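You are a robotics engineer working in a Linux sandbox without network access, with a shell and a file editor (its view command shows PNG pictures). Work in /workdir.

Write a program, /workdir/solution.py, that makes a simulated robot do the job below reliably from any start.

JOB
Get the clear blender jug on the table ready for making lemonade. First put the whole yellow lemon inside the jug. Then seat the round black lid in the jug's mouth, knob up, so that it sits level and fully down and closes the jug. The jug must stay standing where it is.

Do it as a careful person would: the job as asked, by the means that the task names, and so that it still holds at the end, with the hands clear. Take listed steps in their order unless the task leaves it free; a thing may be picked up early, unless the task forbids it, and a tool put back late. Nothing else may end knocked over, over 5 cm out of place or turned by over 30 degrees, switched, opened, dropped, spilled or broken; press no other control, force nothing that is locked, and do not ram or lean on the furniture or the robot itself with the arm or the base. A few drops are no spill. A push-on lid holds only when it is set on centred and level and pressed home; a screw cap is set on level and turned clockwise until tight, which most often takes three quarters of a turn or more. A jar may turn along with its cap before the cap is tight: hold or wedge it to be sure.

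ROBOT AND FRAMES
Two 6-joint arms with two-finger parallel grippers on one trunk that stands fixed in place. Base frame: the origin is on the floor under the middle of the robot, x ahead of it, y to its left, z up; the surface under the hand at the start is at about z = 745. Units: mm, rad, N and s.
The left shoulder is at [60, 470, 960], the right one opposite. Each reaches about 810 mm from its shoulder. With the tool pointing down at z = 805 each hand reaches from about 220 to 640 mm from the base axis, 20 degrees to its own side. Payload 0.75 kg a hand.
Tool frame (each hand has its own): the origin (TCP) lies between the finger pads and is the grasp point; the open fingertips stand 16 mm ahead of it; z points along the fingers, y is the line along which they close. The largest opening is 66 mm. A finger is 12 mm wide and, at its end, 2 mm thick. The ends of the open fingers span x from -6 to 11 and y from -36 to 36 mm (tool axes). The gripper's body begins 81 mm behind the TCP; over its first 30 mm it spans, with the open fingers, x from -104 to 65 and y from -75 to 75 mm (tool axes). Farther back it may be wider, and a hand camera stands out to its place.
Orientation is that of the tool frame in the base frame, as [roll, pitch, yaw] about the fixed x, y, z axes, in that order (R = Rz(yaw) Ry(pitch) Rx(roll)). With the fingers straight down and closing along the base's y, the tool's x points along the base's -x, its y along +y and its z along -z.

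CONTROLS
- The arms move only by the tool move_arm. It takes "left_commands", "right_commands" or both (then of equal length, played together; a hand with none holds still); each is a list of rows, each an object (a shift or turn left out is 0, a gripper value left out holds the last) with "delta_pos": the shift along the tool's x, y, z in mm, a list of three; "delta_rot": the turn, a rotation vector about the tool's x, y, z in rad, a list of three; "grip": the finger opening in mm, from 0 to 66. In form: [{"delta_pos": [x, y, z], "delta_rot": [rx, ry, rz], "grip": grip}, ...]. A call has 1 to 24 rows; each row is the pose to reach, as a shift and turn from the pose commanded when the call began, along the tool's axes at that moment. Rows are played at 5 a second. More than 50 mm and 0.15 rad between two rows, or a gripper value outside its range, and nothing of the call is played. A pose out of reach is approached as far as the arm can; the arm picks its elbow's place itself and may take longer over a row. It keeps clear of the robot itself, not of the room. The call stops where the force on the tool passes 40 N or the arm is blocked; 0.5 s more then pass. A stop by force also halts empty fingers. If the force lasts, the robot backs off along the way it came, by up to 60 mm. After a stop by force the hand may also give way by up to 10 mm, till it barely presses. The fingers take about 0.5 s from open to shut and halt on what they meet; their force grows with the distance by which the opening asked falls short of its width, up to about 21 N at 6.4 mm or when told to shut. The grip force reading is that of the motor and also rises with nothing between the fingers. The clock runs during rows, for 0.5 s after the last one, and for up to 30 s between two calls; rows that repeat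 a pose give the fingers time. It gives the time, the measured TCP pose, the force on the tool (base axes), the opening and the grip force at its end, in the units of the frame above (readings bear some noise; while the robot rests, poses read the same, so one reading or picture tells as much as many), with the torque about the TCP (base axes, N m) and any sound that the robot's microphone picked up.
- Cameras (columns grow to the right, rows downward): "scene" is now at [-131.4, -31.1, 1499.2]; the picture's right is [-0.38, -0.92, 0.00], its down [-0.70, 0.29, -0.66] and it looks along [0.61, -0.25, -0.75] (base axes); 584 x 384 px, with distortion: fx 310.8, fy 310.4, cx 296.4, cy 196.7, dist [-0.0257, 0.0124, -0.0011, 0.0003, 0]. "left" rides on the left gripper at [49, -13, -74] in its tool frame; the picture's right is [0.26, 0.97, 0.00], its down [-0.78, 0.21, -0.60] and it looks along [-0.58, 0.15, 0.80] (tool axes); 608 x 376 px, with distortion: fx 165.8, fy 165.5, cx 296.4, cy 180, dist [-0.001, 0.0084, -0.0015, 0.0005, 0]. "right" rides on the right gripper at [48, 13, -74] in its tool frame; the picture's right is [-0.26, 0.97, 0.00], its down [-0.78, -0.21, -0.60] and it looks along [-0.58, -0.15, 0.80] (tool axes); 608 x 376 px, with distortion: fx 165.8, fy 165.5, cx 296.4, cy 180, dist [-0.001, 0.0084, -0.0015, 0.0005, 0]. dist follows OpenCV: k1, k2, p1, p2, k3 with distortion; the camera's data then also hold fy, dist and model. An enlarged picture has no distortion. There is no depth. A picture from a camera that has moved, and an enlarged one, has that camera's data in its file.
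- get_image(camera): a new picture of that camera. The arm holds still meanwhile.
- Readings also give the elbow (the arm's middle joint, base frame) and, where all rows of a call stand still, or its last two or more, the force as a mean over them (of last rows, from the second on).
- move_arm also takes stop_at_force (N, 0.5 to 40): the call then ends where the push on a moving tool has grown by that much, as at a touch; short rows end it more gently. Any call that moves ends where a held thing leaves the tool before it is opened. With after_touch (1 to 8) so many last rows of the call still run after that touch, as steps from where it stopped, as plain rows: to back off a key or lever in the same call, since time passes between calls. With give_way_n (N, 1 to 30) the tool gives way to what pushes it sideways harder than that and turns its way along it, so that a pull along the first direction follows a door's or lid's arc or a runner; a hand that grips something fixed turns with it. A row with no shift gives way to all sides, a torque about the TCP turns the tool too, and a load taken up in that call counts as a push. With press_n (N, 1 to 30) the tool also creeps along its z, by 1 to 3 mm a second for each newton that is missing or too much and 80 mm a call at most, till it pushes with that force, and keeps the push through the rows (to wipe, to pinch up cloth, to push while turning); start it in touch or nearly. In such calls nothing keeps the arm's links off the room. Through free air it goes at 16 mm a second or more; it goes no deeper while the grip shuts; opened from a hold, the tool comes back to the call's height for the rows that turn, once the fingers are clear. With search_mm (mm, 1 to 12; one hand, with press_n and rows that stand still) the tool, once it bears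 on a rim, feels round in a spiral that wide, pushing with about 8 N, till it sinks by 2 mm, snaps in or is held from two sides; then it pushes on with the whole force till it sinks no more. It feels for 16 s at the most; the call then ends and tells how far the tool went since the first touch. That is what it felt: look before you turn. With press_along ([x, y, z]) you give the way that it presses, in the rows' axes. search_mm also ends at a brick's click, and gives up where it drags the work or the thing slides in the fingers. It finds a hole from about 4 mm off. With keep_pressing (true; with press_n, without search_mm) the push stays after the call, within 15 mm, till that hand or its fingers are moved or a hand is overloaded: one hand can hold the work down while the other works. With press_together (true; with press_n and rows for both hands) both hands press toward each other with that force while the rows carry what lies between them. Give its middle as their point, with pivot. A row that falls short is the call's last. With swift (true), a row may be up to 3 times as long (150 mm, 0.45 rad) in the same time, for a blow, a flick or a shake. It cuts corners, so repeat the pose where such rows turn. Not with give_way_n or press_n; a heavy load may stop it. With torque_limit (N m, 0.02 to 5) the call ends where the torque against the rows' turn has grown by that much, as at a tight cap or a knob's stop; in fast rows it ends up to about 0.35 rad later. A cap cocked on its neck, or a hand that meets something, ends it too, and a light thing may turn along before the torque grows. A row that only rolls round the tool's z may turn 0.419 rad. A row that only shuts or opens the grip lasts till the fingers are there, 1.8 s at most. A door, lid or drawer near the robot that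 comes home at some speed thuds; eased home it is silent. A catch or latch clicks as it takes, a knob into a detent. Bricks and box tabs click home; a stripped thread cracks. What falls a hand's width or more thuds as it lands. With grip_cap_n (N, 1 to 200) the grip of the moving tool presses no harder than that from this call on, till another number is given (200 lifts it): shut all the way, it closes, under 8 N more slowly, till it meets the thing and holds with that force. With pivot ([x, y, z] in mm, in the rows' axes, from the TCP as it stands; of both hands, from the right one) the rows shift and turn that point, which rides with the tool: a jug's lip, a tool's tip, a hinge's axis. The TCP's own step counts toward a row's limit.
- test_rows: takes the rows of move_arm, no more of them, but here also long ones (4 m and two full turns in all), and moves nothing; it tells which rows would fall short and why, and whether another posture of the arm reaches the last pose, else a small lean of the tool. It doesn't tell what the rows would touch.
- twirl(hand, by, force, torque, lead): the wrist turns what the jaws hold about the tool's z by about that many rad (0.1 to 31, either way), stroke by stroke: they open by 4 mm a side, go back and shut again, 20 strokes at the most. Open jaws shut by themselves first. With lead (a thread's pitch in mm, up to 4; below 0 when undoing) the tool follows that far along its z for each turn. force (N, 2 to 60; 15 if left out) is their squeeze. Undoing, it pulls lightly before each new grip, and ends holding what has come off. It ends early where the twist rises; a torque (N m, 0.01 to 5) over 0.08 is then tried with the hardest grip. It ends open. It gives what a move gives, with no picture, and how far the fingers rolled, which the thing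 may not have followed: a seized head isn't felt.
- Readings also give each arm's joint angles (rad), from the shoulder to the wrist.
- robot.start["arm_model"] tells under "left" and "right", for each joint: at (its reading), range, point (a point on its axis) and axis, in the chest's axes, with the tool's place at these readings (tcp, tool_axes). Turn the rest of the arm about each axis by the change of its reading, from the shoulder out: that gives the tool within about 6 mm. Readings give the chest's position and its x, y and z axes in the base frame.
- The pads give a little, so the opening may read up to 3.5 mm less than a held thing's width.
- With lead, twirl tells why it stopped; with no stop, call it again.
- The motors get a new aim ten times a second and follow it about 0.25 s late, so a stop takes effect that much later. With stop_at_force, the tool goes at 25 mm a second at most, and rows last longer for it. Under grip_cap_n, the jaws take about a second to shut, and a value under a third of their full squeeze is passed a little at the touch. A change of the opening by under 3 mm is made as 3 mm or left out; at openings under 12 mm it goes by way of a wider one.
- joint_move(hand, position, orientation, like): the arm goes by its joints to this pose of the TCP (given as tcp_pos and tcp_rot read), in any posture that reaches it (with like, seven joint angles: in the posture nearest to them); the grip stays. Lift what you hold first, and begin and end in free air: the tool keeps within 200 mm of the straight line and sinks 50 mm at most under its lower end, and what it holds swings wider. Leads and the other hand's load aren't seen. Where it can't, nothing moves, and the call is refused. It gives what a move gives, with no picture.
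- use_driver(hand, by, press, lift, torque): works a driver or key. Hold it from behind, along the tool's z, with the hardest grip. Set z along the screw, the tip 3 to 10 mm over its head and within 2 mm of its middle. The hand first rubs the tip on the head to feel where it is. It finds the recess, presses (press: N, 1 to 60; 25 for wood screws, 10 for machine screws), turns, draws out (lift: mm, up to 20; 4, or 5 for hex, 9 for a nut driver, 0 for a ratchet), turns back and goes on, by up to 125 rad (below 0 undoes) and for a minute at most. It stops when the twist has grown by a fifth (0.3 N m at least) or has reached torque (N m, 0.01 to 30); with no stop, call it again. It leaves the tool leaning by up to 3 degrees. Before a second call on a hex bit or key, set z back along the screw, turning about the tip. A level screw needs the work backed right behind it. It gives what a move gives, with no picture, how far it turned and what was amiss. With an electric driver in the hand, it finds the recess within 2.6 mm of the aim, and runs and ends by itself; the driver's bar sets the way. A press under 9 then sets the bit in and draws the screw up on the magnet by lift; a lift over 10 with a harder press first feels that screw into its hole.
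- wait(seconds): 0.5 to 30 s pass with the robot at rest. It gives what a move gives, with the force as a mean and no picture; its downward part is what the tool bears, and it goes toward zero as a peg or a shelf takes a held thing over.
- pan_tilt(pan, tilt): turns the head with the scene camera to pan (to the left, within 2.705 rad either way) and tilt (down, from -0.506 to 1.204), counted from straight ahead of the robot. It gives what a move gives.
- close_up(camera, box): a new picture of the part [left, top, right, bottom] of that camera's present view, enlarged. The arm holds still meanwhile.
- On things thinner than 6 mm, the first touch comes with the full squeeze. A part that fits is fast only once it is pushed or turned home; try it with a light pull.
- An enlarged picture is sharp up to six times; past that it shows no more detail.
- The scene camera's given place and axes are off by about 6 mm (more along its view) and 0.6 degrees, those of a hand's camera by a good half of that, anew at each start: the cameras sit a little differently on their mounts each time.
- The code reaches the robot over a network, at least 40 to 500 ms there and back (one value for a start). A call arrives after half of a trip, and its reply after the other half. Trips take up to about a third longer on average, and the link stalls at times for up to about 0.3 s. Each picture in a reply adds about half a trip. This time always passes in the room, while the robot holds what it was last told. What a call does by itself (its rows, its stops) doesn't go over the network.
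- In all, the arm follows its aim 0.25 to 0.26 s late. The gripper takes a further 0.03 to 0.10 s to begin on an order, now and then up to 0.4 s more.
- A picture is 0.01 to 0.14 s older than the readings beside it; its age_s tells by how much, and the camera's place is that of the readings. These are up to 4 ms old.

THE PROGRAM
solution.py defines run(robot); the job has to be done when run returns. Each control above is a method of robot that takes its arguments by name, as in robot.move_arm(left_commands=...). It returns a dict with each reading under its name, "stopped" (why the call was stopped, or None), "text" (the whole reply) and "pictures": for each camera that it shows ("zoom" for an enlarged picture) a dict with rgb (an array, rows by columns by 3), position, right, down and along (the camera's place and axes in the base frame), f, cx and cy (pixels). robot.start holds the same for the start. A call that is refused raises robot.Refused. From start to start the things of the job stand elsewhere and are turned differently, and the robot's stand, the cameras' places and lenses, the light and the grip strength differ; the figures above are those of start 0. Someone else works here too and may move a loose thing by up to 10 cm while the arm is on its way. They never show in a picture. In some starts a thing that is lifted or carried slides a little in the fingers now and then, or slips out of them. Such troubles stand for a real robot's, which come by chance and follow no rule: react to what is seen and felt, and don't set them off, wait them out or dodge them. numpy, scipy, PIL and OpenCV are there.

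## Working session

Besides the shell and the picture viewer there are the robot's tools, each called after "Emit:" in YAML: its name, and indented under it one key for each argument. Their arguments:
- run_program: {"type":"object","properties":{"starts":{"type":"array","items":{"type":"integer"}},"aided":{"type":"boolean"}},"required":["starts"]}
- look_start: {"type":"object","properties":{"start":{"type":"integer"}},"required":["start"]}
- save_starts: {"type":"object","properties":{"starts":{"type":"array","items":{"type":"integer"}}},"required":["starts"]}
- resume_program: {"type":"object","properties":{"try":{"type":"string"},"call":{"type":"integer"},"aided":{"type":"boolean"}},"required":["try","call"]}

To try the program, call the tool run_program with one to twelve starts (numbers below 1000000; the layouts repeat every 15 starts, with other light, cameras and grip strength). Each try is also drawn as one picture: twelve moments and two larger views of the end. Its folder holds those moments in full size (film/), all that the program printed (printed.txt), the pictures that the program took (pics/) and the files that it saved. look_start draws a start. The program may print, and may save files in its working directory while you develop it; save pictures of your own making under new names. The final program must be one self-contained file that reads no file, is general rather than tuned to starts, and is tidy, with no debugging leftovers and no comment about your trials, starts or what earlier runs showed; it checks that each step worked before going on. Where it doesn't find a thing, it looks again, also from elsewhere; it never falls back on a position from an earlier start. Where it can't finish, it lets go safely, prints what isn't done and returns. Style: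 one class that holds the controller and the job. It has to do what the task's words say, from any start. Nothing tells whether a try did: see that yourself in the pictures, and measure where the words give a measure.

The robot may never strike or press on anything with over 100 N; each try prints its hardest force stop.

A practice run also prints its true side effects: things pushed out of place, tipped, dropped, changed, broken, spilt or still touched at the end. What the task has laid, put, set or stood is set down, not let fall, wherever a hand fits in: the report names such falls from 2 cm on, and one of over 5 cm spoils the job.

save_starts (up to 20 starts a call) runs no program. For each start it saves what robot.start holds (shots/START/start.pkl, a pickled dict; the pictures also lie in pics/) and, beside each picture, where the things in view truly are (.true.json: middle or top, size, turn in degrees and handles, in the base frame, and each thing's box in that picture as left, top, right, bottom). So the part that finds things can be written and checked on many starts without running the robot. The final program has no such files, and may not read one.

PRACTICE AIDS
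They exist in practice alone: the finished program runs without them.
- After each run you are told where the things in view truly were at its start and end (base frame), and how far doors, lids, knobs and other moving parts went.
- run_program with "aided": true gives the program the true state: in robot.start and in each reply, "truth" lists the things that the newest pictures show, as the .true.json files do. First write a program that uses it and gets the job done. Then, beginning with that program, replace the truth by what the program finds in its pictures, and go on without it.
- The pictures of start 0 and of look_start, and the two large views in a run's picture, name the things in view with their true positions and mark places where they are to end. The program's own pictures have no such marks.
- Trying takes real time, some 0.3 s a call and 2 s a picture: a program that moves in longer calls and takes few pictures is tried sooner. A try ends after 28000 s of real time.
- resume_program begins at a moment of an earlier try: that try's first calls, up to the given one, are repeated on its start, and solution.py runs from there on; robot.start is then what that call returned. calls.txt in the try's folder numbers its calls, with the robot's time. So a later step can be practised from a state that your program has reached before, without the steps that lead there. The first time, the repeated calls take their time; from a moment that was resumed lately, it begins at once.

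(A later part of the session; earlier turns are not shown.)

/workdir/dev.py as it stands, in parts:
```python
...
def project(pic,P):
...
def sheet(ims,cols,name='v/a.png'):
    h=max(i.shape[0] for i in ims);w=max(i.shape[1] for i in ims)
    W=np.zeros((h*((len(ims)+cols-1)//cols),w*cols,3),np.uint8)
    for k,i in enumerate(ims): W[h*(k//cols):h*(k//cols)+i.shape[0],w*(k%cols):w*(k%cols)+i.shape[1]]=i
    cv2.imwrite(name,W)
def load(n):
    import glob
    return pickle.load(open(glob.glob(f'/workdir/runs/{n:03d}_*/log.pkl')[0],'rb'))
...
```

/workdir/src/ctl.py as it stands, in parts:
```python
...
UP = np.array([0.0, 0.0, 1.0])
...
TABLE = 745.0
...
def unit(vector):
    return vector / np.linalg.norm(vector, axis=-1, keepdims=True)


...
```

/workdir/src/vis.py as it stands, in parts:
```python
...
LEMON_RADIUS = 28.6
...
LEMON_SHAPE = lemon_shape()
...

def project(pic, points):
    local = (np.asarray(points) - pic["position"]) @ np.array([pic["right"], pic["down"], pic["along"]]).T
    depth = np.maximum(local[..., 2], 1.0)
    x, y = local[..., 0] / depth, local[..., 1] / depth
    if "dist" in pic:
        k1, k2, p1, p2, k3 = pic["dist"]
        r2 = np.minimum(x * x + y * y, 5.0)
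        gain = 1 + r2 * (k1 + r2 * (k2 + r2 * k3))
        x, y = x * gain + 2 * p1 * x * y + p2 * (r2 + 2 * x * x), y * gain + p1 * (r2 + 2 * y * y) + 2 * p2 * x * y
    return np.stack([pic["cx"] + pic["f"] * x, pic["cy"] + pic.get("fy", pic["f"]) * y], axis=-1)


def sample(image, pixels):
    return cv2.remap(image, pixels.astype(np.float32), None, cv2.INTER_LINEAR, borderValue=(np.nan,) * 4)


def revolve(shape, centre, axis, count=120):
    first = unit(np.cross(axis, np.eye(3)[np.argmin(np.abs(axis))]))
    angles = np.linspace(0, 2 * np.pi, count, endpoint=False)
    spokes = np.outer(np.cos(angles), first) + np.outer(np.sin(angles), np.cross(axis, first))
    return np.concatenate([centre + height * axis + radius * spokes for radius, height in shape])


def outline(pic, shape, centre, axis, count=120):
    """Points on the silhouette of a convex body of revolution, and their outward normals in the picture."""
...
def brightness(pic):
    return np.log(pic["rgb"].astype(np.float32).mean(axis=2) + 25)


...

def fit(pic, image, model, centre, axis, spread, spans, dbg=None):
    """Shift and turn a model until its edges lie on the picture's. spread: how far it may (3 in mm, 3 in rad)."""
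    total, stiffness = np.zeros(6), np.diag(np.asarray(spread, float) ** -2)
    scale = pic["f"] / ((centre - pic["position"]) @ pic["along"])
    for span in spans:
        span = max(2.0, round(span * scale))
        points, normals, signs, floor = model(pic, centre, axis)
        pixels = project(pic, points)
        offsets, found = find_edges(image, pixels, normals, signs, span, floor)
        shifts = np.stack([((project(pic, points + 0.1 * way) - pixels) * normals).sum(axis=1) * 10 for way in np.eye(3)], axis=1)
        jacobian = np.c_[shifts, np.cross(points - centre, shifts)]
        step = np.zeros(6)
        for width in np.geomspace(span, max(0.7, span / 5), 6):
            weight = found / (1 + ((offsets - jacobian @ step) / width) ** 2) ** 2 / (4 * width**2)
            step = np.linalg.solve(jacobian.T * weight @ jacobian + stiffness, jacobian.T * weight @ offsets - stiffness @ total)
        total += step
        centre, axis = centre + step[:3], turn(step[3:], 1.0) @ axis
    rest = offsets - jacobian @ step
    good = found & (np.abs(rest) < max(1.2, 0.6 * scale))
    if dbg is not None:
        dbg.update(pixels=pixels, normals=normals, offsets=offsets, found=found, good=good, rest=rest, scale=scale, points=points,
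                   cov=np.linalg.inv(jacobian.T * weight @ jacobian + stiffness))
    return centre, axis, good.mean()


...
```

View /workdir/v/a.png

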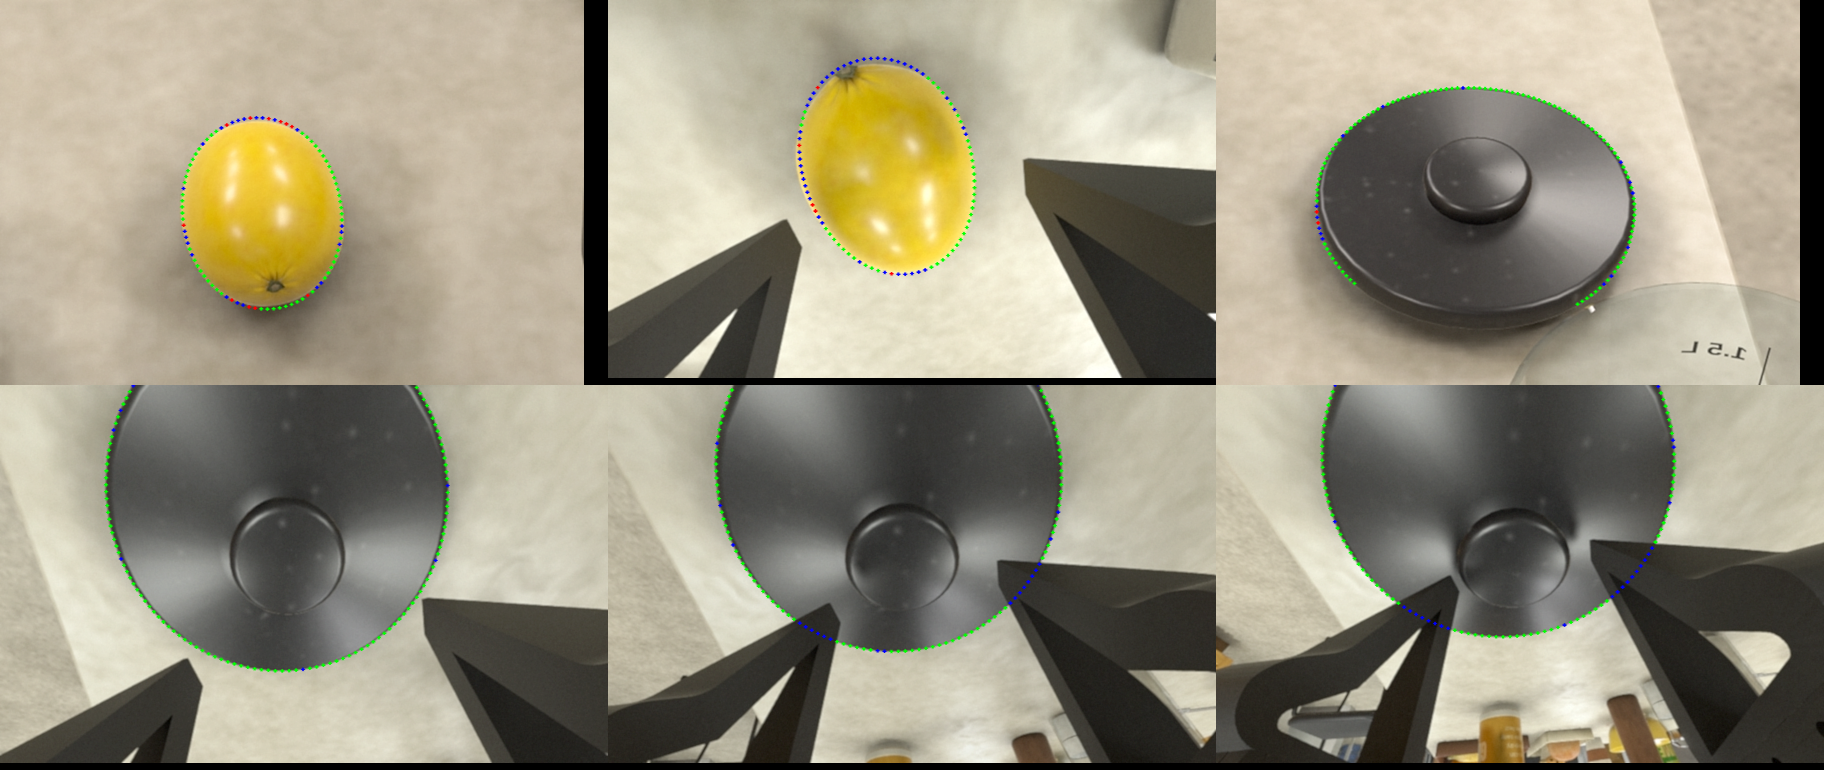

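```bash
cd /workdir; cat > t2.py <<'E'
import sys; sys.path[:0]=['/workdir/src']
from dev import *
import vis
from vis import *
def ov(pic,shapes,c,ax,k=2.5,rings=()):
    im=cv2.resize((255*(pic['rgb'][:,:,::-1]/255.)**.55).astype(np.uint8),None,fx=k,fy=k,interpolation=cv2.INTER_CUBIC)
    for s in shapes:
        P,_=outline(pic,np.array(s,float),c,ax,70)
        for q in (project(pic,P)+.5)*k-.5: cv2.circle(im,(int(q[0]*16),int(q[1]*16)),20,(0,0,255),-1,cv2.LINE_AA,4)
    for s in rings:
        for q in (project(pic,revolve([s],c,ax,50))+.5)*k-.5: cv2.circle(im,(int(q[0]*16),int(q[1]*16)),20,(0,255,0),-1,cv2.LINE_AA,4)
    return im
if __name__=='__main__':
    L=load(3); Z=[e['pictures']['zoom'] for e in L if 'zoom' in e.get('pictures',{})]
    Z2=[e['pictures']['zoom'] for e in load(6) if e['call']=='close_up' and e['tag']=='lid']
    vis.LID_DISC=np.array([(73,-6.),(73,2),(72.4,3.4),(71,4)]); vis.LID_PLUG=np.array([(60.0, -20.0), (62.0, -4.0)])
    ims=[]
    for pic,c0 in ((Z[1],[544,-64,765.]),(Z2[0],[582,-181,765.])):
        d={}
        c,ax,q=fit(pic,brightness(pic),lid_model,np.array(c0),UP,[20,20,10,.07,.07,.5],(20,12,6,3,1.5,1),d); print(c,ax,q)
        ims.append(ov(pic,[vis.LID_DISC,vis.LID_PLUG,[(25,7),(25,16),(22,19)]],c,ax))
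    sheet([ims[0][130:700,300:1250],ims[1][170:860,200:1100]],2)
E
python3 t2.py
```

```text
[555.39 -53.9  765.13] [0.02 0.04 1.  ] 0.5909090909090909
[ 594.88 -170.7   752.25] [ 0.05 -0.05  1.  ] 0.6076923076923076
```

View /workdir/v/a.png

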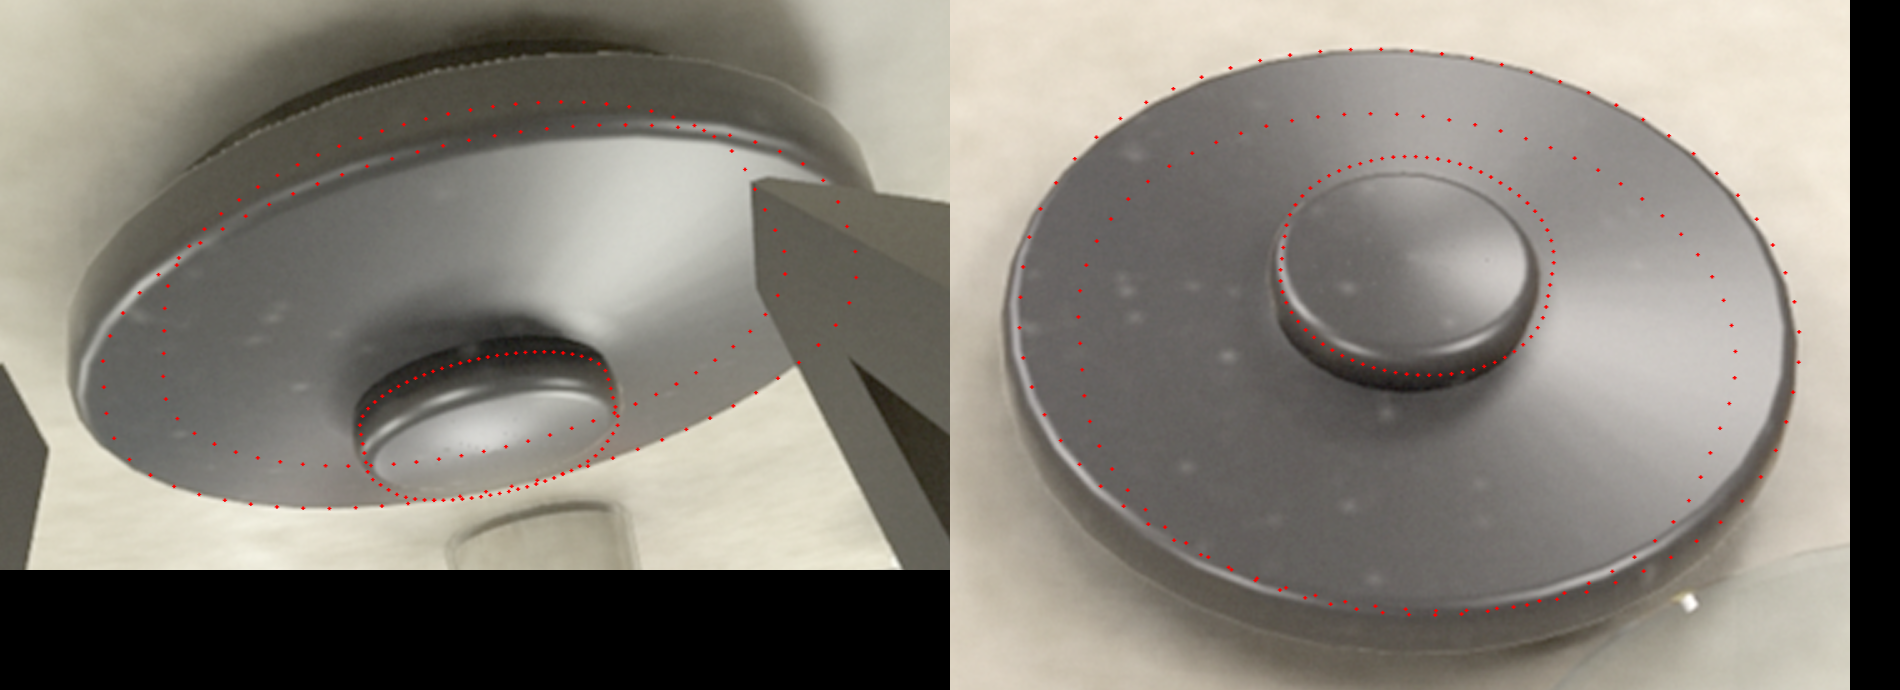

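```bash
cd /workdir; cat > t3.py <<'E'
from t2 import *
from scipy.optimize import least_squares
L=load(3); Z=[e['pictures']['zoom'] for e in L if 'zoom' in e.get('pictures',{})]
Z2=[e['pictures']['zoom'] for e in load(6) if e['call']=='close_up' and e['tag']=='lid']
cv=lambda P,o:(np.array(P,float)+o+.5)/2.5-.5
A=dict(disc=cv([(68,340),(80,290),(120,228),(185,172),(300,112),(450,66),(600,52),(720,66),(800,100),(860,160),(90,425),(150,470),(250,500),(340,508),(700,420),(780,378)],[300,130]),
 plug=cv([(250,120),(330,82),(420,52),(520,38),(600,42)],[300,130]),
 knob=cv([(354,425),(370,385),(420,352),(500,335),(570,340),(605,365),(621,410),(590,460),(520,488),(420,498),(375,475)],[300,130]))
B=dict(disc=cv([(1003,320),(1030,210),(1100,130),(1230,68),(1380,49),(1530,72),(1680,150),(1770,255),(1795,360),(1760,480),(1680,575),(1560,636),(1400,655),(1250,630),(1110,550),(1025,430)],[200-950,170]),
 knob=cv([(1272,275),(1290,220),(1340,185),(1400,173),(1470,187),(1520,228),(1539,290),(1520,345),(1470,380),(1410,391),(1340,375),(1290,335)],[200-950,170]))
def shapes(x):
    t,r,kr,kb,kt,pr=x
    return dict(disc=[(73,-t),(73,-r),(73-.3*r,-.3*r),(73-r,0)],plug=[(pr,kt-39),(pr,-t)],knob=[(kr,kb),(kr,kt-3),(kr-.9,kt-.9),(kr-3,kt)])
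def res(x):
    S=shapes(x[:6]); out=[]
    for i,(pic,D) in enumerate(((Z[1],A),(Z2[0],B))):
        y=x[6+5*i:11+5*i]; c=y[:3]; ax=unit(np.r_[y[3:],1])
        for k,P in D.items():
            poly=project(pic,outline(pic,np.array(S[k]),c,ax,300)[0])
            for p in P:
                j=np.argmin(np.linalg.norm(poly-p,axis=1)); t=unit(poly[(j+1)%300]-poly[j-1]); out.append(t[0]*(p-poly[j])[1]-t[1]*(p-poly[j])[0])
        out+=list(y[3:]/(.06,.008)[i])
    out.append((x[1]-3)/1)
    return np.array(out)
r=least_squares(res,[14,3,25,2,14,60,544,-64,770,0,0,582,-165,768,0,0],diff_step=None,x_scale=[1]*9+[.01]*2+[1]*3+[.01]*2,jac='3-point')
print(r.x,np.std(r.fun))
ims=[]
for i,pic in enumerate((Z[1],Z2[0])):
    y=r.x[6+5*i:11+5*i]; ims.append(ov(pic,list(shapes(r.x[:6]).values()),y[:3],unit(np.r_[y[3:],1])))
sheet([ims[0][130:700,300:1250],ims[1][170:860,200:1100]],2)
E
python3 t3.py
```

```text
[   8.38    1.49   23.65    6.19   17.43   61.62  543.61  -62.66  770.38   -0.02   -0.    581.27 -165.94  763.65   -0.02   -0.02] 1.0090213193045552
```

View /workdir/v/a.png

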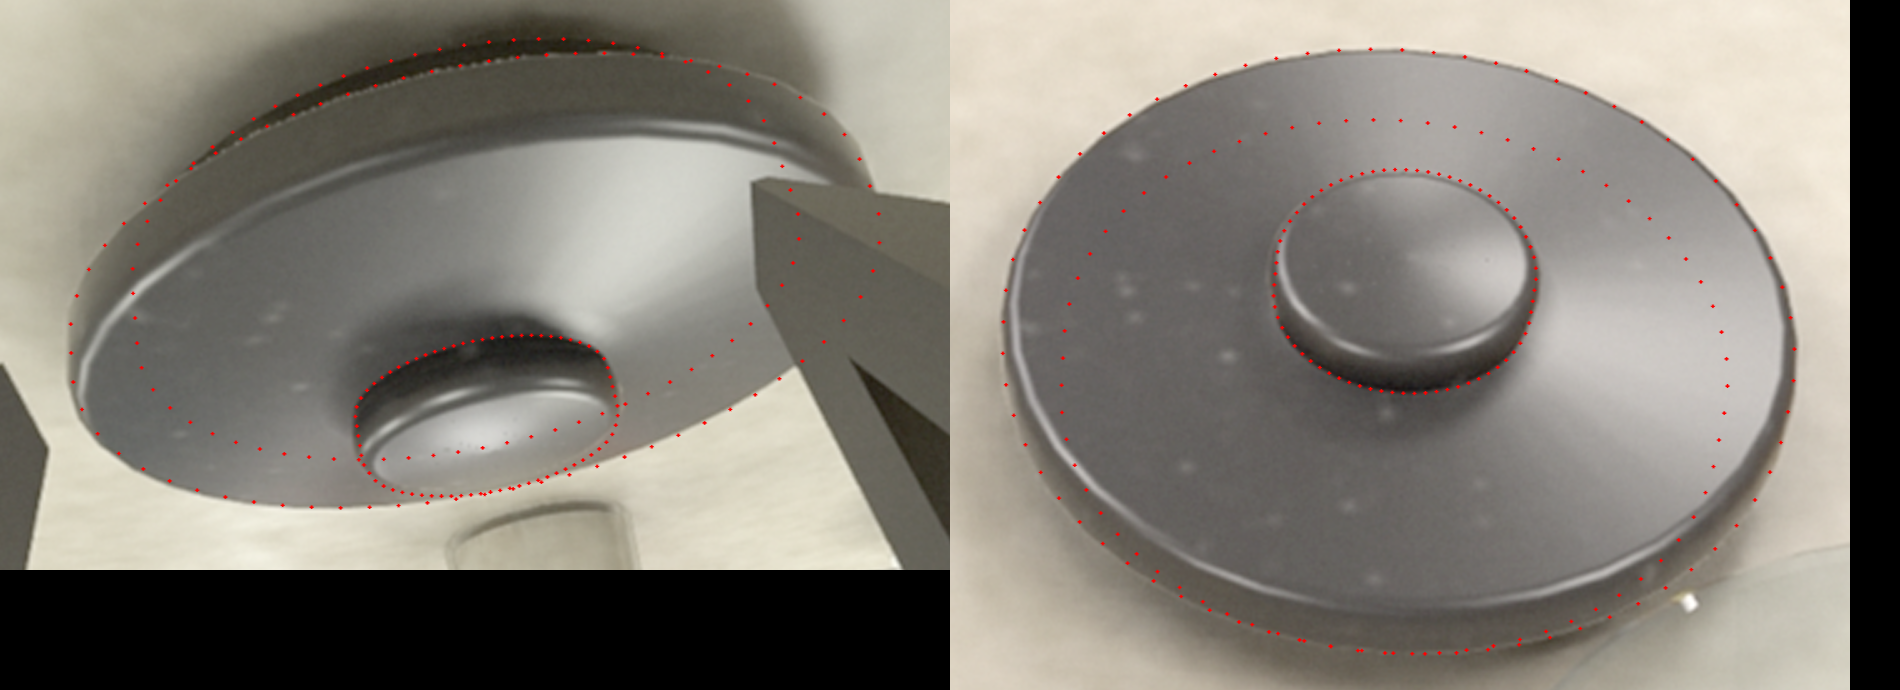

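```bash
cd /workdir; cat > t4.py <<'E'
from t2 import *
ims=[]
for h in ('right','left'):
  for s in range(0,10):
    st=pickle.load(open(f'shots/{s}/start.pkl','rb')); pic=st['pictures'][h]
    p,R=tcp({'state':st},h)
    if s<4: print(h,s,R.T@(pic['position']-p),R.T@pic['along'],pic['f'],pic['cx'],pic['cy'])
    P=project(pic,p+np.array([(x,y,16) for y in(-33,33) for x in(-1,6)])@R.T)
    k=2.2;u=P.mean(0).astype(int)-[85,35]
    im=cv2.resize((255*(pic['rgb'][u[1]:u[1]+90,u[0]:u[0]+170,::-1]/255.)**.7).astype(np.uint8),None,fx=k,fy=k,interpolation=cv2.INTER_CUBIC)
    for q in (P-u+.5)*k-.5: cv2.circle(im,(int(q[0]*16),int(q[1]*16)),28,(0,0,255),-1,cv2.LINE_AA,4)
    ims.append(im)
sheet(ims,5)
E
python3 t4.py
```

```text
right 0 [ 47.3   13.34 -74.29] [-0.58 -0.15  0.8 ] 165.8 296.4 180.0
right 1 [ 47.47  14.43 -74.66] [-0.58 -0.15  0.8 ] 165.8 296.4 180.0
right 2 [ 47.35  14.08 -74.72] [-0.58 -0.15  0.8 ] 165.8 296.4 180.0
right 3 [ 50.48  13.49 -74.74] [-0.58 -0.15  0.8 ] 165.8 296.4 180.0
left 0 [ 48.25 -12.31 -73.19] [-0.58  0.15  0.8 ] 165.8 296.4 180.0
left 1 [ 48.85 -12.19 -72.77] [-0.58  0.15  0.8 ] 165.8 296.4 180.0
left 2 [ 49.01 -11.97 -72.62] [-0.58  0.15  0.8 ] 165.8 296.4 180.0
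left 3 [ 49.28 -13.31 -72.48] [-0.58  0.15  0.8 ] 165.8 296.4 180.0
```

View /workdir/v/a.png

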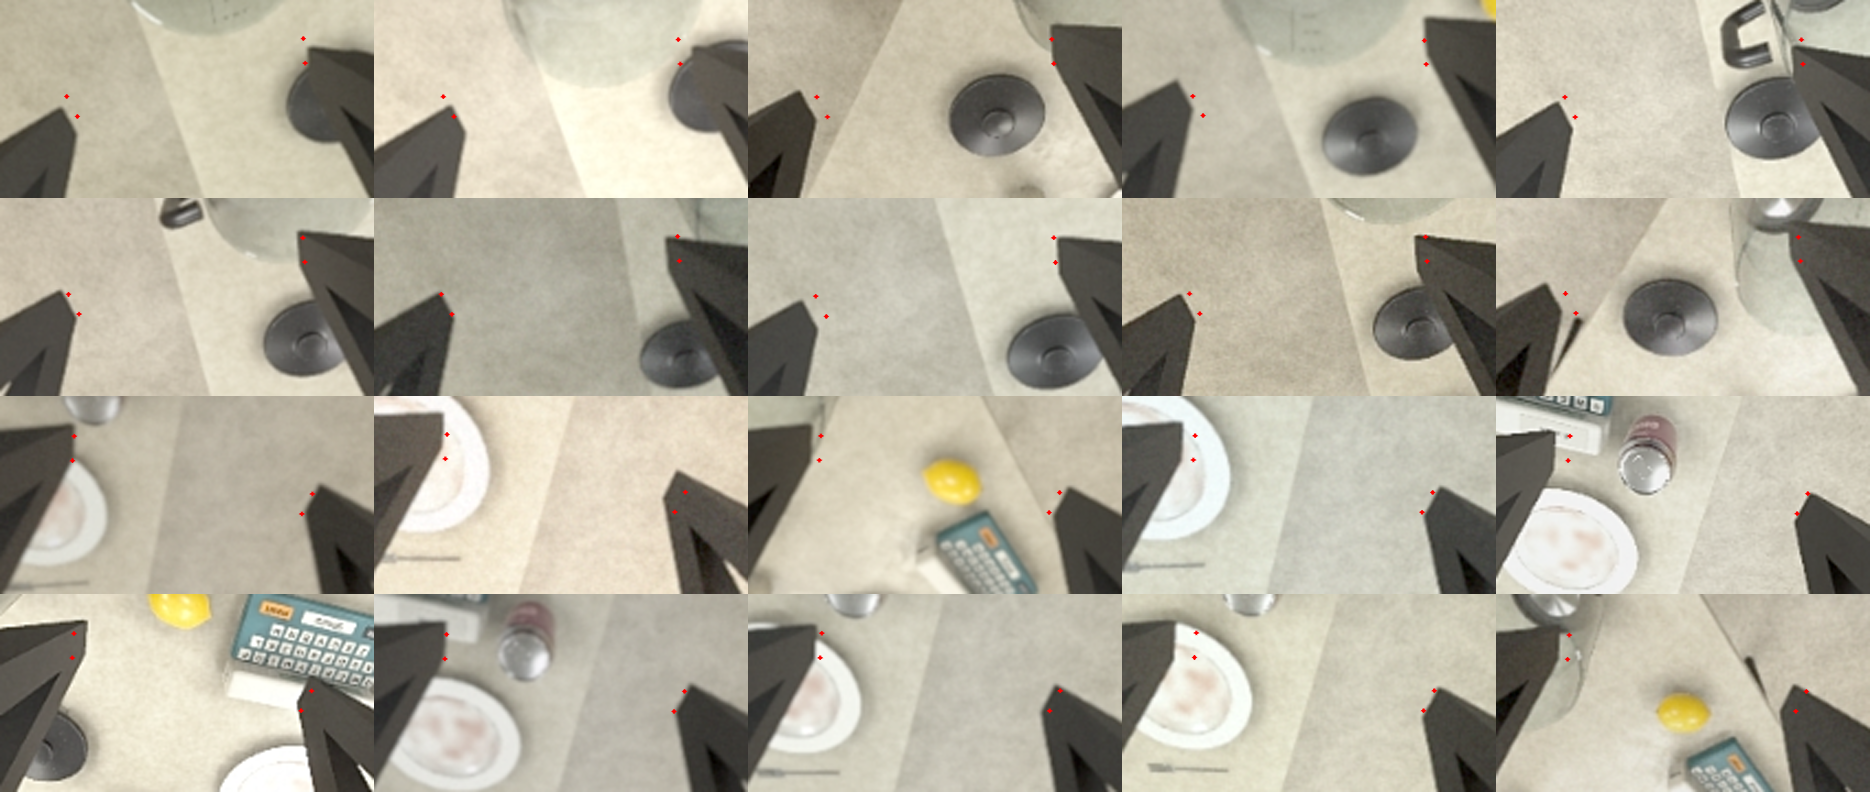

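```bash
cd /workdir; cat > t5.py <<'E'
from t2 import *
def back(pic,uv,p,R,y):
    d=pic['along']+(uv[0]-pic['cx'])/pic['f']*pic['right']+(uv[1]-pic['cy'])/pic['f']*pic['down']
    o=R.T@(pic['position']-p); d=R.T@d
    return o+d*(y-o[1])/d[1]
e=[e for e in load(6) if e['call']=='close_up' and e['tag']=='lemon70'][0]; pic=e['pictures']['zoom']; p,R=tcp(e,'right')
# rays -> tool points: tips on plane z=16, others at a guessed z
def backz(uv,z):
    d=pic['along']+(uv[0]-pic['cx'])/pic['f']*pic['right']+(uv[1]-pic['cy'])/pic['f']*pic['down']
    o=R.T@(pic['position']-p); d=R.T@d
    return o+d*(z-o[2])/d[2]
M=np.array([[backz((60,315),-8),backz((163,263),16),backz((182,295),16),back(pic,(162,378),p,R,-33)],
            [backz((600,196),-2),backz((452,188),16),backz((455,233),16),back(pic,(525,370),p,R,33)]])
M[0,3]=backz((162,378),-8);M[1,3]=backz((525,370),-14)
print(M)
S=[(s,h) for s in range(20) for h in('right','left')]
data=[]
for s,h in S:
    st=pickle.load(open(f'shots/{s}/start.pkl','rb')); data.append((st['pictures'][h],*tcp({'state':st},h),1 if h=='right' else -1))
def mk(p,R,m,M):
    def model(pic,c,ax):
        P=[];N=[]
        for f,line in enumerate(M):
            for a,b in zip(line,line[1:]):
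                pts=c+(np.linspace(a,b,12)[2:-2]*[1,m,1])@R.T
                t=unit(np.diff(project(pic,pts[[0,-1]]),axis=0)[0])
                P.append(pts);N+= [np.array([t[1],-t[0]])*(1 if f==0 else -1)*m]*8
        return np.concatenate(P),np.array(N),np.ones(48),.1
    return model
for it in range(4):
    T=[];Rs=[];Q=[]
    for pic,p,R,m in data:
        d={};c,_,q=fit(pic,brightness(pic),mk(p,R,m,M),p,UP,[4,4,4,1e-4,1e-4,1e-4],(9,6,3,2,2),d)
        T.append(R.T@(c-p)*[1,m,1]);Q.append(q);Rs.append(np.where(d['found'],d['rest']/d['scale'],np.nan))
    T=np.array(T);Q=np.array(Q);ok=Q>.8
    print('mean',T[ok].mean(0),'std',T[ok].std(0),ok.sum(),'R',T[0::2][ok[0::2]].mean(0),'L',T[1::2][ok[1::2]].mean(0))
    M=M+T[ok].mean(0)
    print(np.nanmedian(np.array(Rs)[ok],0).reshape(6,8)[:,[0,3,7]].T)
print(repr(np.round(M,1)));print(Q);print(T[6])
E
python3 t5.py
```

```text
[[[ 16.06 -46.73  -8.  ]
  [ 10.95 -35.11  16.  ]
  [  1.34 -34.73  16.  ]
  [ -4.32 -35.56  -8.  ]]

 [[ 11.19  54.3   -2.  ]
  [ 11.63  33.4   16.  ]
  [  0.83  33.29  16.  ]
  [-15.58  37.85 -14.  ]]]
mean [-2.68  0.73  0.07] std [2.21 2.52 2.72] 29 R [-2.43  0.19 -0.24] L [-2.92  1.24  0.36]
[[-0.07  0.04  0.02 -0.47  0.13 -0.05]
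 [ 0.09 -0.05  0.11 -0.27  0.11 -0.12]
 [ 0.23 -0.15  0.24 -0.01  0.13 -0.3 ]]
mean [-0.46 -0.03  0.67] std [2.43 2.48 3.07] 33 R [-0.17 -0.73  0.41] L [-0.74  0.62  0.92]
[[-0.04  0.05 -0.01 -0.43  0.11 -0.05]
 [ 0.11 -0.03  0.08 -0.24  0.13 -0.13]
 [ 0.26 -0.15  0.22  0.    0.17 -0.29]]
mean [-0.16  0.02  0.21] std [2.53 2.46 3.15] 34 R [ 0.28 -0.71 -0.2 ] L [-0.55  0.66  0.58]
[[-0.05  0.04 -0.02 -0.43  0.1  -0.08]
 [ 0.1  -0.04  0.08 -0.27  0.11 -0.16]
 [ 0.27 -0.17  0.22 -0.    0.1  -0.33]]
mean [-0.01  0.    0.  ] std [2.53 2.45 3.15] 34 R [ 0.43 -0.73 -0.41] L [-0.39  0.65  0.37]
[[-0.04  0.05 -0.02 -0.39  0.09 -0.08]
 [ 0.11 -0.05  0.07 -0.25  0.1  -0.17]
 [ 0.27 -0.15  0.2  -0.    0.12 -0.32]]
array([[[ 12.7, -46. ,  -7. ],
        [  7.6, -34.4,  17. ],
        [ -2. , -34. ,  17. ],
        [ -7.6, -34.8,  -7. ]],

       [[  7.9,  55. ,  -1. ],
        [  8.3,  34.1,  17. ],
        [ -2.5,  34. ,  17. ],
        [-18.9,  38.6, -13. ]]])
[0.73 0.85 0.65 0.62 0.98 0.92 0.94 0.98 0.88 0.9  0.94 0.5  0.69 0.96 0.92 0.96 0.96 0.96 0.98 1.   0.83 0.98 0.94 0.96 0.96 0.92 0.98 0.88 1.   0.88 0.98 1.   0.9  0.94 0.96 0.83 0.67 0.96 0.98
 0.94]
[ 3.92 -0.71 -1.  ]
```

```bash
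cd /workdir; cat > t6.py <<'E'
from t2 import *
from scipy.optimize import least_squares
pa=load(2)[1]['pictures']['zoom']; pb=load(6)[5]['pictures']['zoom']
ca=lambda P:(np.array(P,float)+.5)/2.8-.5+[150,15]
cb=lambda P:(np.array(P,float)-[840,0]+.5)/2.8-.5+[120,50]
A=dict(rim=ca([(207,265),(225,180),(300,97),(400,52),(490,42),(600,62),(700,125),(755,205),(768,265),(700,405),(620,455),(350,450),(270,390)]),
 steel=ca([(389,620),(415,560),(488,532),(560,560),(586,620),(555,683),(488,707),(415,680)]),
 collar=ca([(488,467),(400,490),(590,497),(340,560),(345,755),(400,800),(460,816)]),
 side=ca([(215,320),(243,460),(275,610),(762,300),(735,440),(697,620)]))
B=dict(rim=cb([(1007,125),(1045,10),(1560,10),(1640,110),(1659,200),(1500,392),(1370,410),(1200,365),(1080,275)]),
 steel=cb([(1108,580),(1135,515),(1210,485),(1295,515),(1333,590),(1305,650),(1230,679),(1145,650)]),
 collar=cb([(1210,412),(1100,445),(1330,448),(1400,530),(1020,670),(1080,760),(1220,805),(1340,770),(1385,715)]),
 side=cb([(1003,200),(998,400),(996,520),(1645,262),(1560,440),(1470,620)]))
def shapes(x):
    cr,ch,sr,sh,br=x
    return dict(rim=[(68,205)],steel=[(sr,sh)],collar=[(cr,0),(cr,ch)],side=[(68,205),(br,45)])
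def res(x):
    S=shapes(x[:5]); out=[]
    for i,(pic,D) in enumerate(((pa,A),(pb,B))):
        y=x[5+5*i:10+5*i]; c=y[:3]; ax=unit(np.r_[y[3:],1])
        for k,P in D.items():
            poly=project(pic,outline(pic,np.array(S[k],float),c,ax,400)[0])
            for p in P:
                j=np.argmin(np.linalg.norm(poly-p,axis=1)); t=unit(poly[(j+1)%400]-poly[j-1]); out.append(t[0]*(p-poly[j])[1]-t[1]*(p-poly[j])[0])
        out+=list(y[3:]/.02)
    return np.array(out)
r=least_squares(res,[50,22,30,26,56,264,-193,745,0,0,284,-190,745,0,0],x_scale=[1]*8+[.01]*2+[1]*3+[.01]*2,jac='3-point')
np.set_printoptions(precision=3);print(r.x,np.std(r.fun))
ims=[]
for i,pic in enumerate((pa,pb)):
    y=r.x[5+5*i:10+5*i]; a=np.radians((92,70)[i]); w=np.array([np.cos(a),np.sin(a),0])
    im=ov(pic,list(shapes(r.x[:5]).values()),y[:3],unit(np.r_[y[3:],1]),k=2.2)
    for rr,z in ((75,160),(95,160),(110,145),(110,120),(105,95),(90,82),(70,82)):
        q=(project(pic,y[:3]+w*rr+UP*z)+.5)*2.2; cv2.circle(im,(int(q[0]),int(q[1])),3,(0,255,0),-1)
    ims.append(im[:,250:1000])
sheet(ims,2)
E
python3 t6.py
```

```text
[  48.617   36.046   28.795   31.463   59.978  249.393 -188.733  757.503    0.012   -0.004  276.723 -182.541  753.513    0.018   -0.007] 1.0385786573975038
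```

View /workdir/v/a.png

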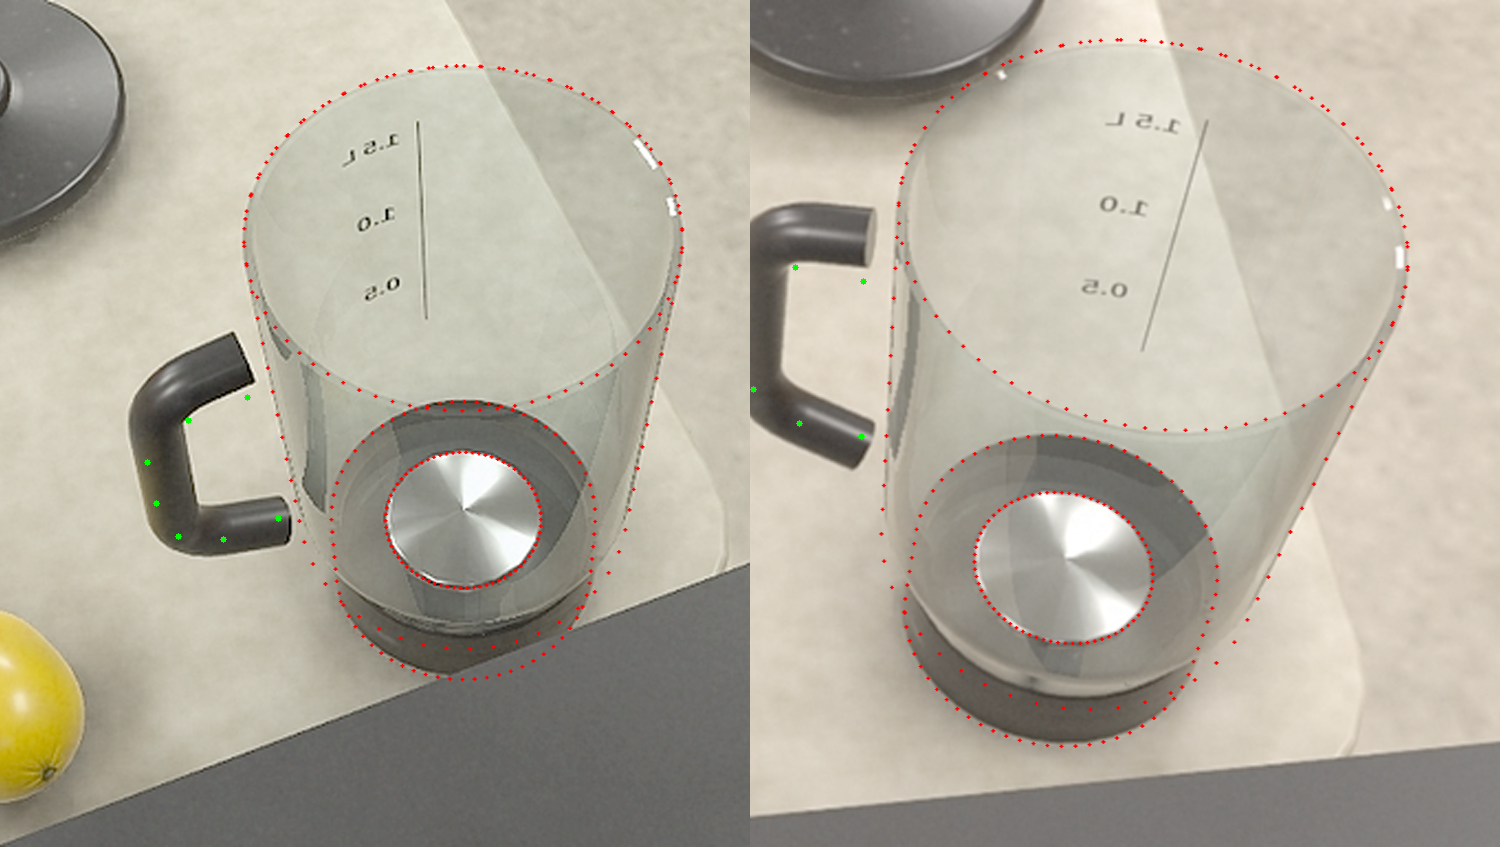

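```bash
cd /workdir; python3 - <<'E'
s=open('src/vis.py').read()
a=s.index('_arc ='); b=s.index('def project')
s=s[:a]+'''LEMON_SHAPE = np.array([(LEMON_RADIUS * (1 - abs(t) ** 2.15) ** (1 / 2.15), 35.5 * t)
                        for t in np.sin(np.linspace(-1.57, 1.57, 33))])
LID_DISC = np.array([(72.5, -8.4), (72.5, -1.5), (72.0, -0.5), (71.0, 0.0)])
LID_PLUG = np.array([(61.5, -21.6), (61.5, -8.4)])
LID_KNOB = np.array([(23.6, 6.2), (23.6, 14.4), (22.7, 16.5), (20.6, 17.4)])
LID_LEVEL = 21.6
JUG_COLLAR = np.array([(48.5, 0.0), (50.0, 36.0)])
JUG_STEEL = np.array([(29.6, 32.0)])
JUG_RIM = np.array([(69.5, 205.0)])
JUG_GLASS = np.array([(69.5, 205.0), (62.5, 70.0)])
JUG_HANDLE = np.array([(78, 180), (95, 178), (110, 165), (110, 140), (110, 115), (106, 92), (90, 82), (74, 82)], float)
FINGERTIPS = np.array([[(13.0, -46.0, -7.7), (7.9, -34.4, 16.3), (-1.7, -34.0, 16.3), (-7.3, -34.8, -7.7)],
                       [(8.2, 55.0, -1.7), (8.6, 34.1, 16.3), (-2.2, 34.0, 16.3), (-18.6, 38.6, -13.7)]])


'''+s[b:]
s=s.replace("def fit(pic, image, model, centre, axis, spread, spans, dbg=None):","def fit(pic, image, model, centre, axis, spread, spans, dbg=None):")
s=s.replace("np.abs(rest) < max(1.2, 0.6 * scale)","np.abs(rest) < max(1.2, 0.6 * spans[-1] * scale)")
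s+='''

def on_plane(pic, pixel, height):
    point = np.array([[(pixel[0] - pic["cx"]) / pic["f"], (pixel[1] - pic["cy"]) / pic.get("fy", pic["f"])]])
    if "dist" in pic:
        point = cv2.undistortPoints(point[None], np.eye(3), np.asarray(pic["dist"], float))[0]
    ray = pic["along"] + point[0, 0] * pic["right"] + point[0, 1] * pic["down"]
    return pic["position"] + ray * (height - pic["position"][2]) / min(ray[2], -1e-3)


def in_reach(point):
    return 170 < point[0] < 860 and abs(point[1]) < 650


def lemon_candidates(pic, height=TABLE + LEMON_RADIUS):
    rgb = cv2.GaussianBlur(pic["rgb"], (0, 0), 0.8).astype(np.float32)
    red, green, blue = rgb.transpose(2, 0, 1)
    mask = ((green - blue) > 0.42 * (red + 20)) & (green > 0.6 * red) & (green < 1.08 * red)
    found = []
    for contour in cv2.findContours(mask.astype(np.uint8), cv2.RETR_EXTERNAL, cv2.CHAIN_APPROX_NONE)[0]:
        if len(contour) < 16:
            continue
        hull = cv2.convexHull(contour)
        moments = cv2.moments(hull)
        area = moments["m00"] + 0.5 * cv2.arcLength(hull, True)
        if moments["m00"] < 20:
            continue
        centre = on_plane(pic, (moments["m10"] / moments["m00"], moments["m01"] / moments["m00"]), height)
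        if not in_reach(centre):
            continue
        ball = project(pic, outline(pic, LEMON_SHAPE * [1.08, 0.88], centre, UP, 24)[0])
        size = area / cv2.contourArea(ball.astype(np.float32))
        fill = cv2.contourArea(contour) / moments["m00"]
        if 0.3 < size < 1.7:
            found.append((abs(np.log(size)) + 2 * (1 - fill), centre))
    return [centre for _, centre in sorted(found, key=lambda item: item[0])]


GRID = np.stack(np.meshgrid(np.arange(72, 960, 4.0), np.arange(-748, 750, 4.0), indexing="ij"), axis=-1)


def ring_views(pic, image, radius, height, count=20):
    """For each place on the table, the picture's values on a ring round that place."""
    plan = sample(image, project(pic, np.dstack([GRID, np.full(GRID.shape[:2], height)])))
    angles = np.linspace(0, 2 * np.pi, count, endpoint=False)
    return np.array([np.roll(plan, (-round(radius * np.cos(a) / 4), -round(radius * np.sin(a) / 4)), axis=(0, 1)) for a in angles])


def peaks(score, height, least, count=3):
    score, found = np.nan_to_num(score), []
    while len(found) < count and score.max() > least:
        place = GRID[np.unravel_index(score.argmax(), score.shape)]
        if in_reach(place):
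            found.append(np.r_[place, height, score.max()])
        score[np.linalg.norm(GRID - place, axis=-1) < 60] = 0
    return found


def lid_candidates(pic):
    image, level = brightness(pic), TABLE + LID_LEVEL
    around = np.fmax(ring_views(pic, image, 84, level), ring_views(pic, image, 90, TABLE))
    edge, middle = ring_views(pic, image, 63, level), ring_views(pic, image, 36, level)
    contrast = np.nan_to_num(around - np.fmax(edge, middle))
    return peaks(np.clip(contrast, -0.1, 0.45).mean(axis=0), level, 0.18)


def jug_candidates(pic):
    image, level = brightness(pic), TABLE + 34
    around = np.fmax(ring_views(pic, image, 59, level), ring_views(pic, image, 61, TABLE))
    collar, steel = ring_views(pic, image, 41, level), ring_views(pic, image, 19, level)
    score = np.clip(np.nan_to_num(around - collar), -0.1, 0.4).mean(axis=0)
    shine = np.clip(np.nan_to_num(steel - collar), -0.1, 0.4).mean(axis=0)
    return peaks(score + 0.6 * np.minimum(shine, score), TABLE, 0.18)
'''
open('src/vis.py','w').write(s)
E
cat > t7.py <<'E'
from t2 import *
import json,time
np.set_printoptions(precision=2)
for s in map(int,sys.argv[1:] or range(20)):
    st=pickle.load(open(f'shots/{s}/start.pkl','rb')); pic=st['pictures']['scene']
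    T={t['name']:t for t in json.load(open(f'shots/{s}/pics/000_scene.true.json'))['things']}
    j=T['blender jug']; a=np.radians(j['yaw']); jug=np.array(j['centre'][:2])-27*np.array([np.cos(a),np.sin(a)])
    f=lambda C,t:' '.join(f"({c[0]-t[0]:.0f},{c[1]-t[1]:.0f}{' %.2f'%c[3] if len(c)>3 else ''})" for c in C)
    t0=time.time()
    print(s,'lemon',f(lemon_candidates(pic),T['lemon']['centre']),'| lid',f(lid_candidates(pic),T['blender lid']['centre']),'| jug',f(jug_candidates(pic),jug),'%.1f'%(time.time()-t0))
E
python3 t7.py
```

```text
0 lemon (-8,-1) | lid (-8,-8 0.44) (-228,232 0.31) (312,-448 0.28) | jug (572,-305 0.54) (-16,3 0.53) (52,67 0.46) 0.1
1 lemon (-2,-3) | lid (-6,-6 0.45) (-226,-134 0.29) (-226,234 0.28) | jug (-6,-6 0.60) (506,-346 0.39) (18,534 0.34) 0.1
2 lemon (15,13) (315,-559) | lid (16,17 0.41) (252,457 0.30) (24,365 0.27) | jug (14,9 0.61) (430,169 0.41) (494,405 0.41) 0.1
3 lemon (-5,12) | lid (-6,9 0.41) (250,-339 0.31) (-262,369 0.27) | jug (4,15 0.58) (520,-345 0.43) (100,75 0.43) 0.1
4 lemon (-8,5) | lid (-14,8 0.40) (238,-368 0.33) (-190,404 0.27) | jug (-15,9 0.60) (497,-435 0.53) (453,-483 0.45) 0.1
5 lemon (-1,-7) | lid (-9,-13 0.42) (-245,291 0.28) (-245,419 0.26) | jug (-1,-4 0.60) (531,276 0.40) (15,396 0.39) 0.1
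6 lemon (-5,4) | lid (-5,1 0.38) (-305,49 0.29) (-321,421 0.27) | jug (-7,3 0.61) (321,-41 0.43) (269,-73 0.42) 0.1
7 lemon (-13,5) | lid (-15,5 0.41) (-359,365 0.30) (-359,485 0.24) | jug (-9,15 0.59) (51,71 0.49) (343,-21 0.44) 0.1
8 lemon (6,-4) | lid (-2,-7 0.40) (-326,365 0.28) (-14,53 0.24) | jug (6,-1 0.54) (302,-1 0.40) (350,35 0.36) 0.1
9 lemon (14,1) | lid (20,-11 0.42) (92,437 0.29) (224,517 0.28) | jug (6,-7 0.61) (470,217 0.52) (458,281 0.45) 0.1
10 lemon (1,8) | lid (5,22 0.40) (173,-262 0.28) (5,394 0.27) | jug (6,11 0.60) (466,-329 0.42) (406,99 0.42) 0.1
11 lemon (6,-0) | lid (14,-13 0.41) (-198,-21 0.27) (-214,323 0.25) | jug (3,-10 0.60) (203,30 0.40) (63,566 0.36) 0.1
12 lemon (-11,10) (281,-500) | lid (-8,15 0.41) (136,583 0.30) (-44,435 0.28) | jug (-6,3 0.60) (514,427 0.52) (322,-149 0.44) 0.1
13 lemon (9,4) | lid (22,-1 0.39) (-270,383 0.30) (158,-389 0.28) | jug (1,4 0.59) (485,-440 0.46) (9,372 0.41) 0.1
14 lemon (-15,-4) (231,-458) | lid (-17,3 0.42) (171,311 0.26) (7,463 0.25) | jug (-10,-2 0.62) (466,350 0.46) (430,246 0.46) 0.1
15 lemon (-7,-3) | lid (-8,-8 0.44) (-224,240 0.28) (-220,364 0.22) | jug (-12,3 0.53) (52,67 0.46) (32,355 0.38) 0.1
16 lemon (-2,4) | lid (-6,2 0.43) (-230,-134 0.31) (-222,238 0.26) | jug (-10,2 0.53) (222,170 0.34) (158,142 0.33) 0.1
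17 lemon (-7,4) (285,-578) | lid (-4,5 0.41) (244,457 0.30) (4,357 0.27) | jug (-6,1 0.60) (502,401 0.46) (494,-131 0.44) 0.1
18 lemon (7,-9) | lid (6,-19 0.41) (-242,353 0.28) (-2,41 0.25) | jug (8,-5 0.58) (112,51 0.44) (284,-21 0.38) 0.1
19 lemon (3,2) | lid (2,8 0.40) (258,-296 0.29) (-70,756 0.26) | jug (-3,5 0.61) (489,257 0.38) (469,-403 0.38) 0.1
```

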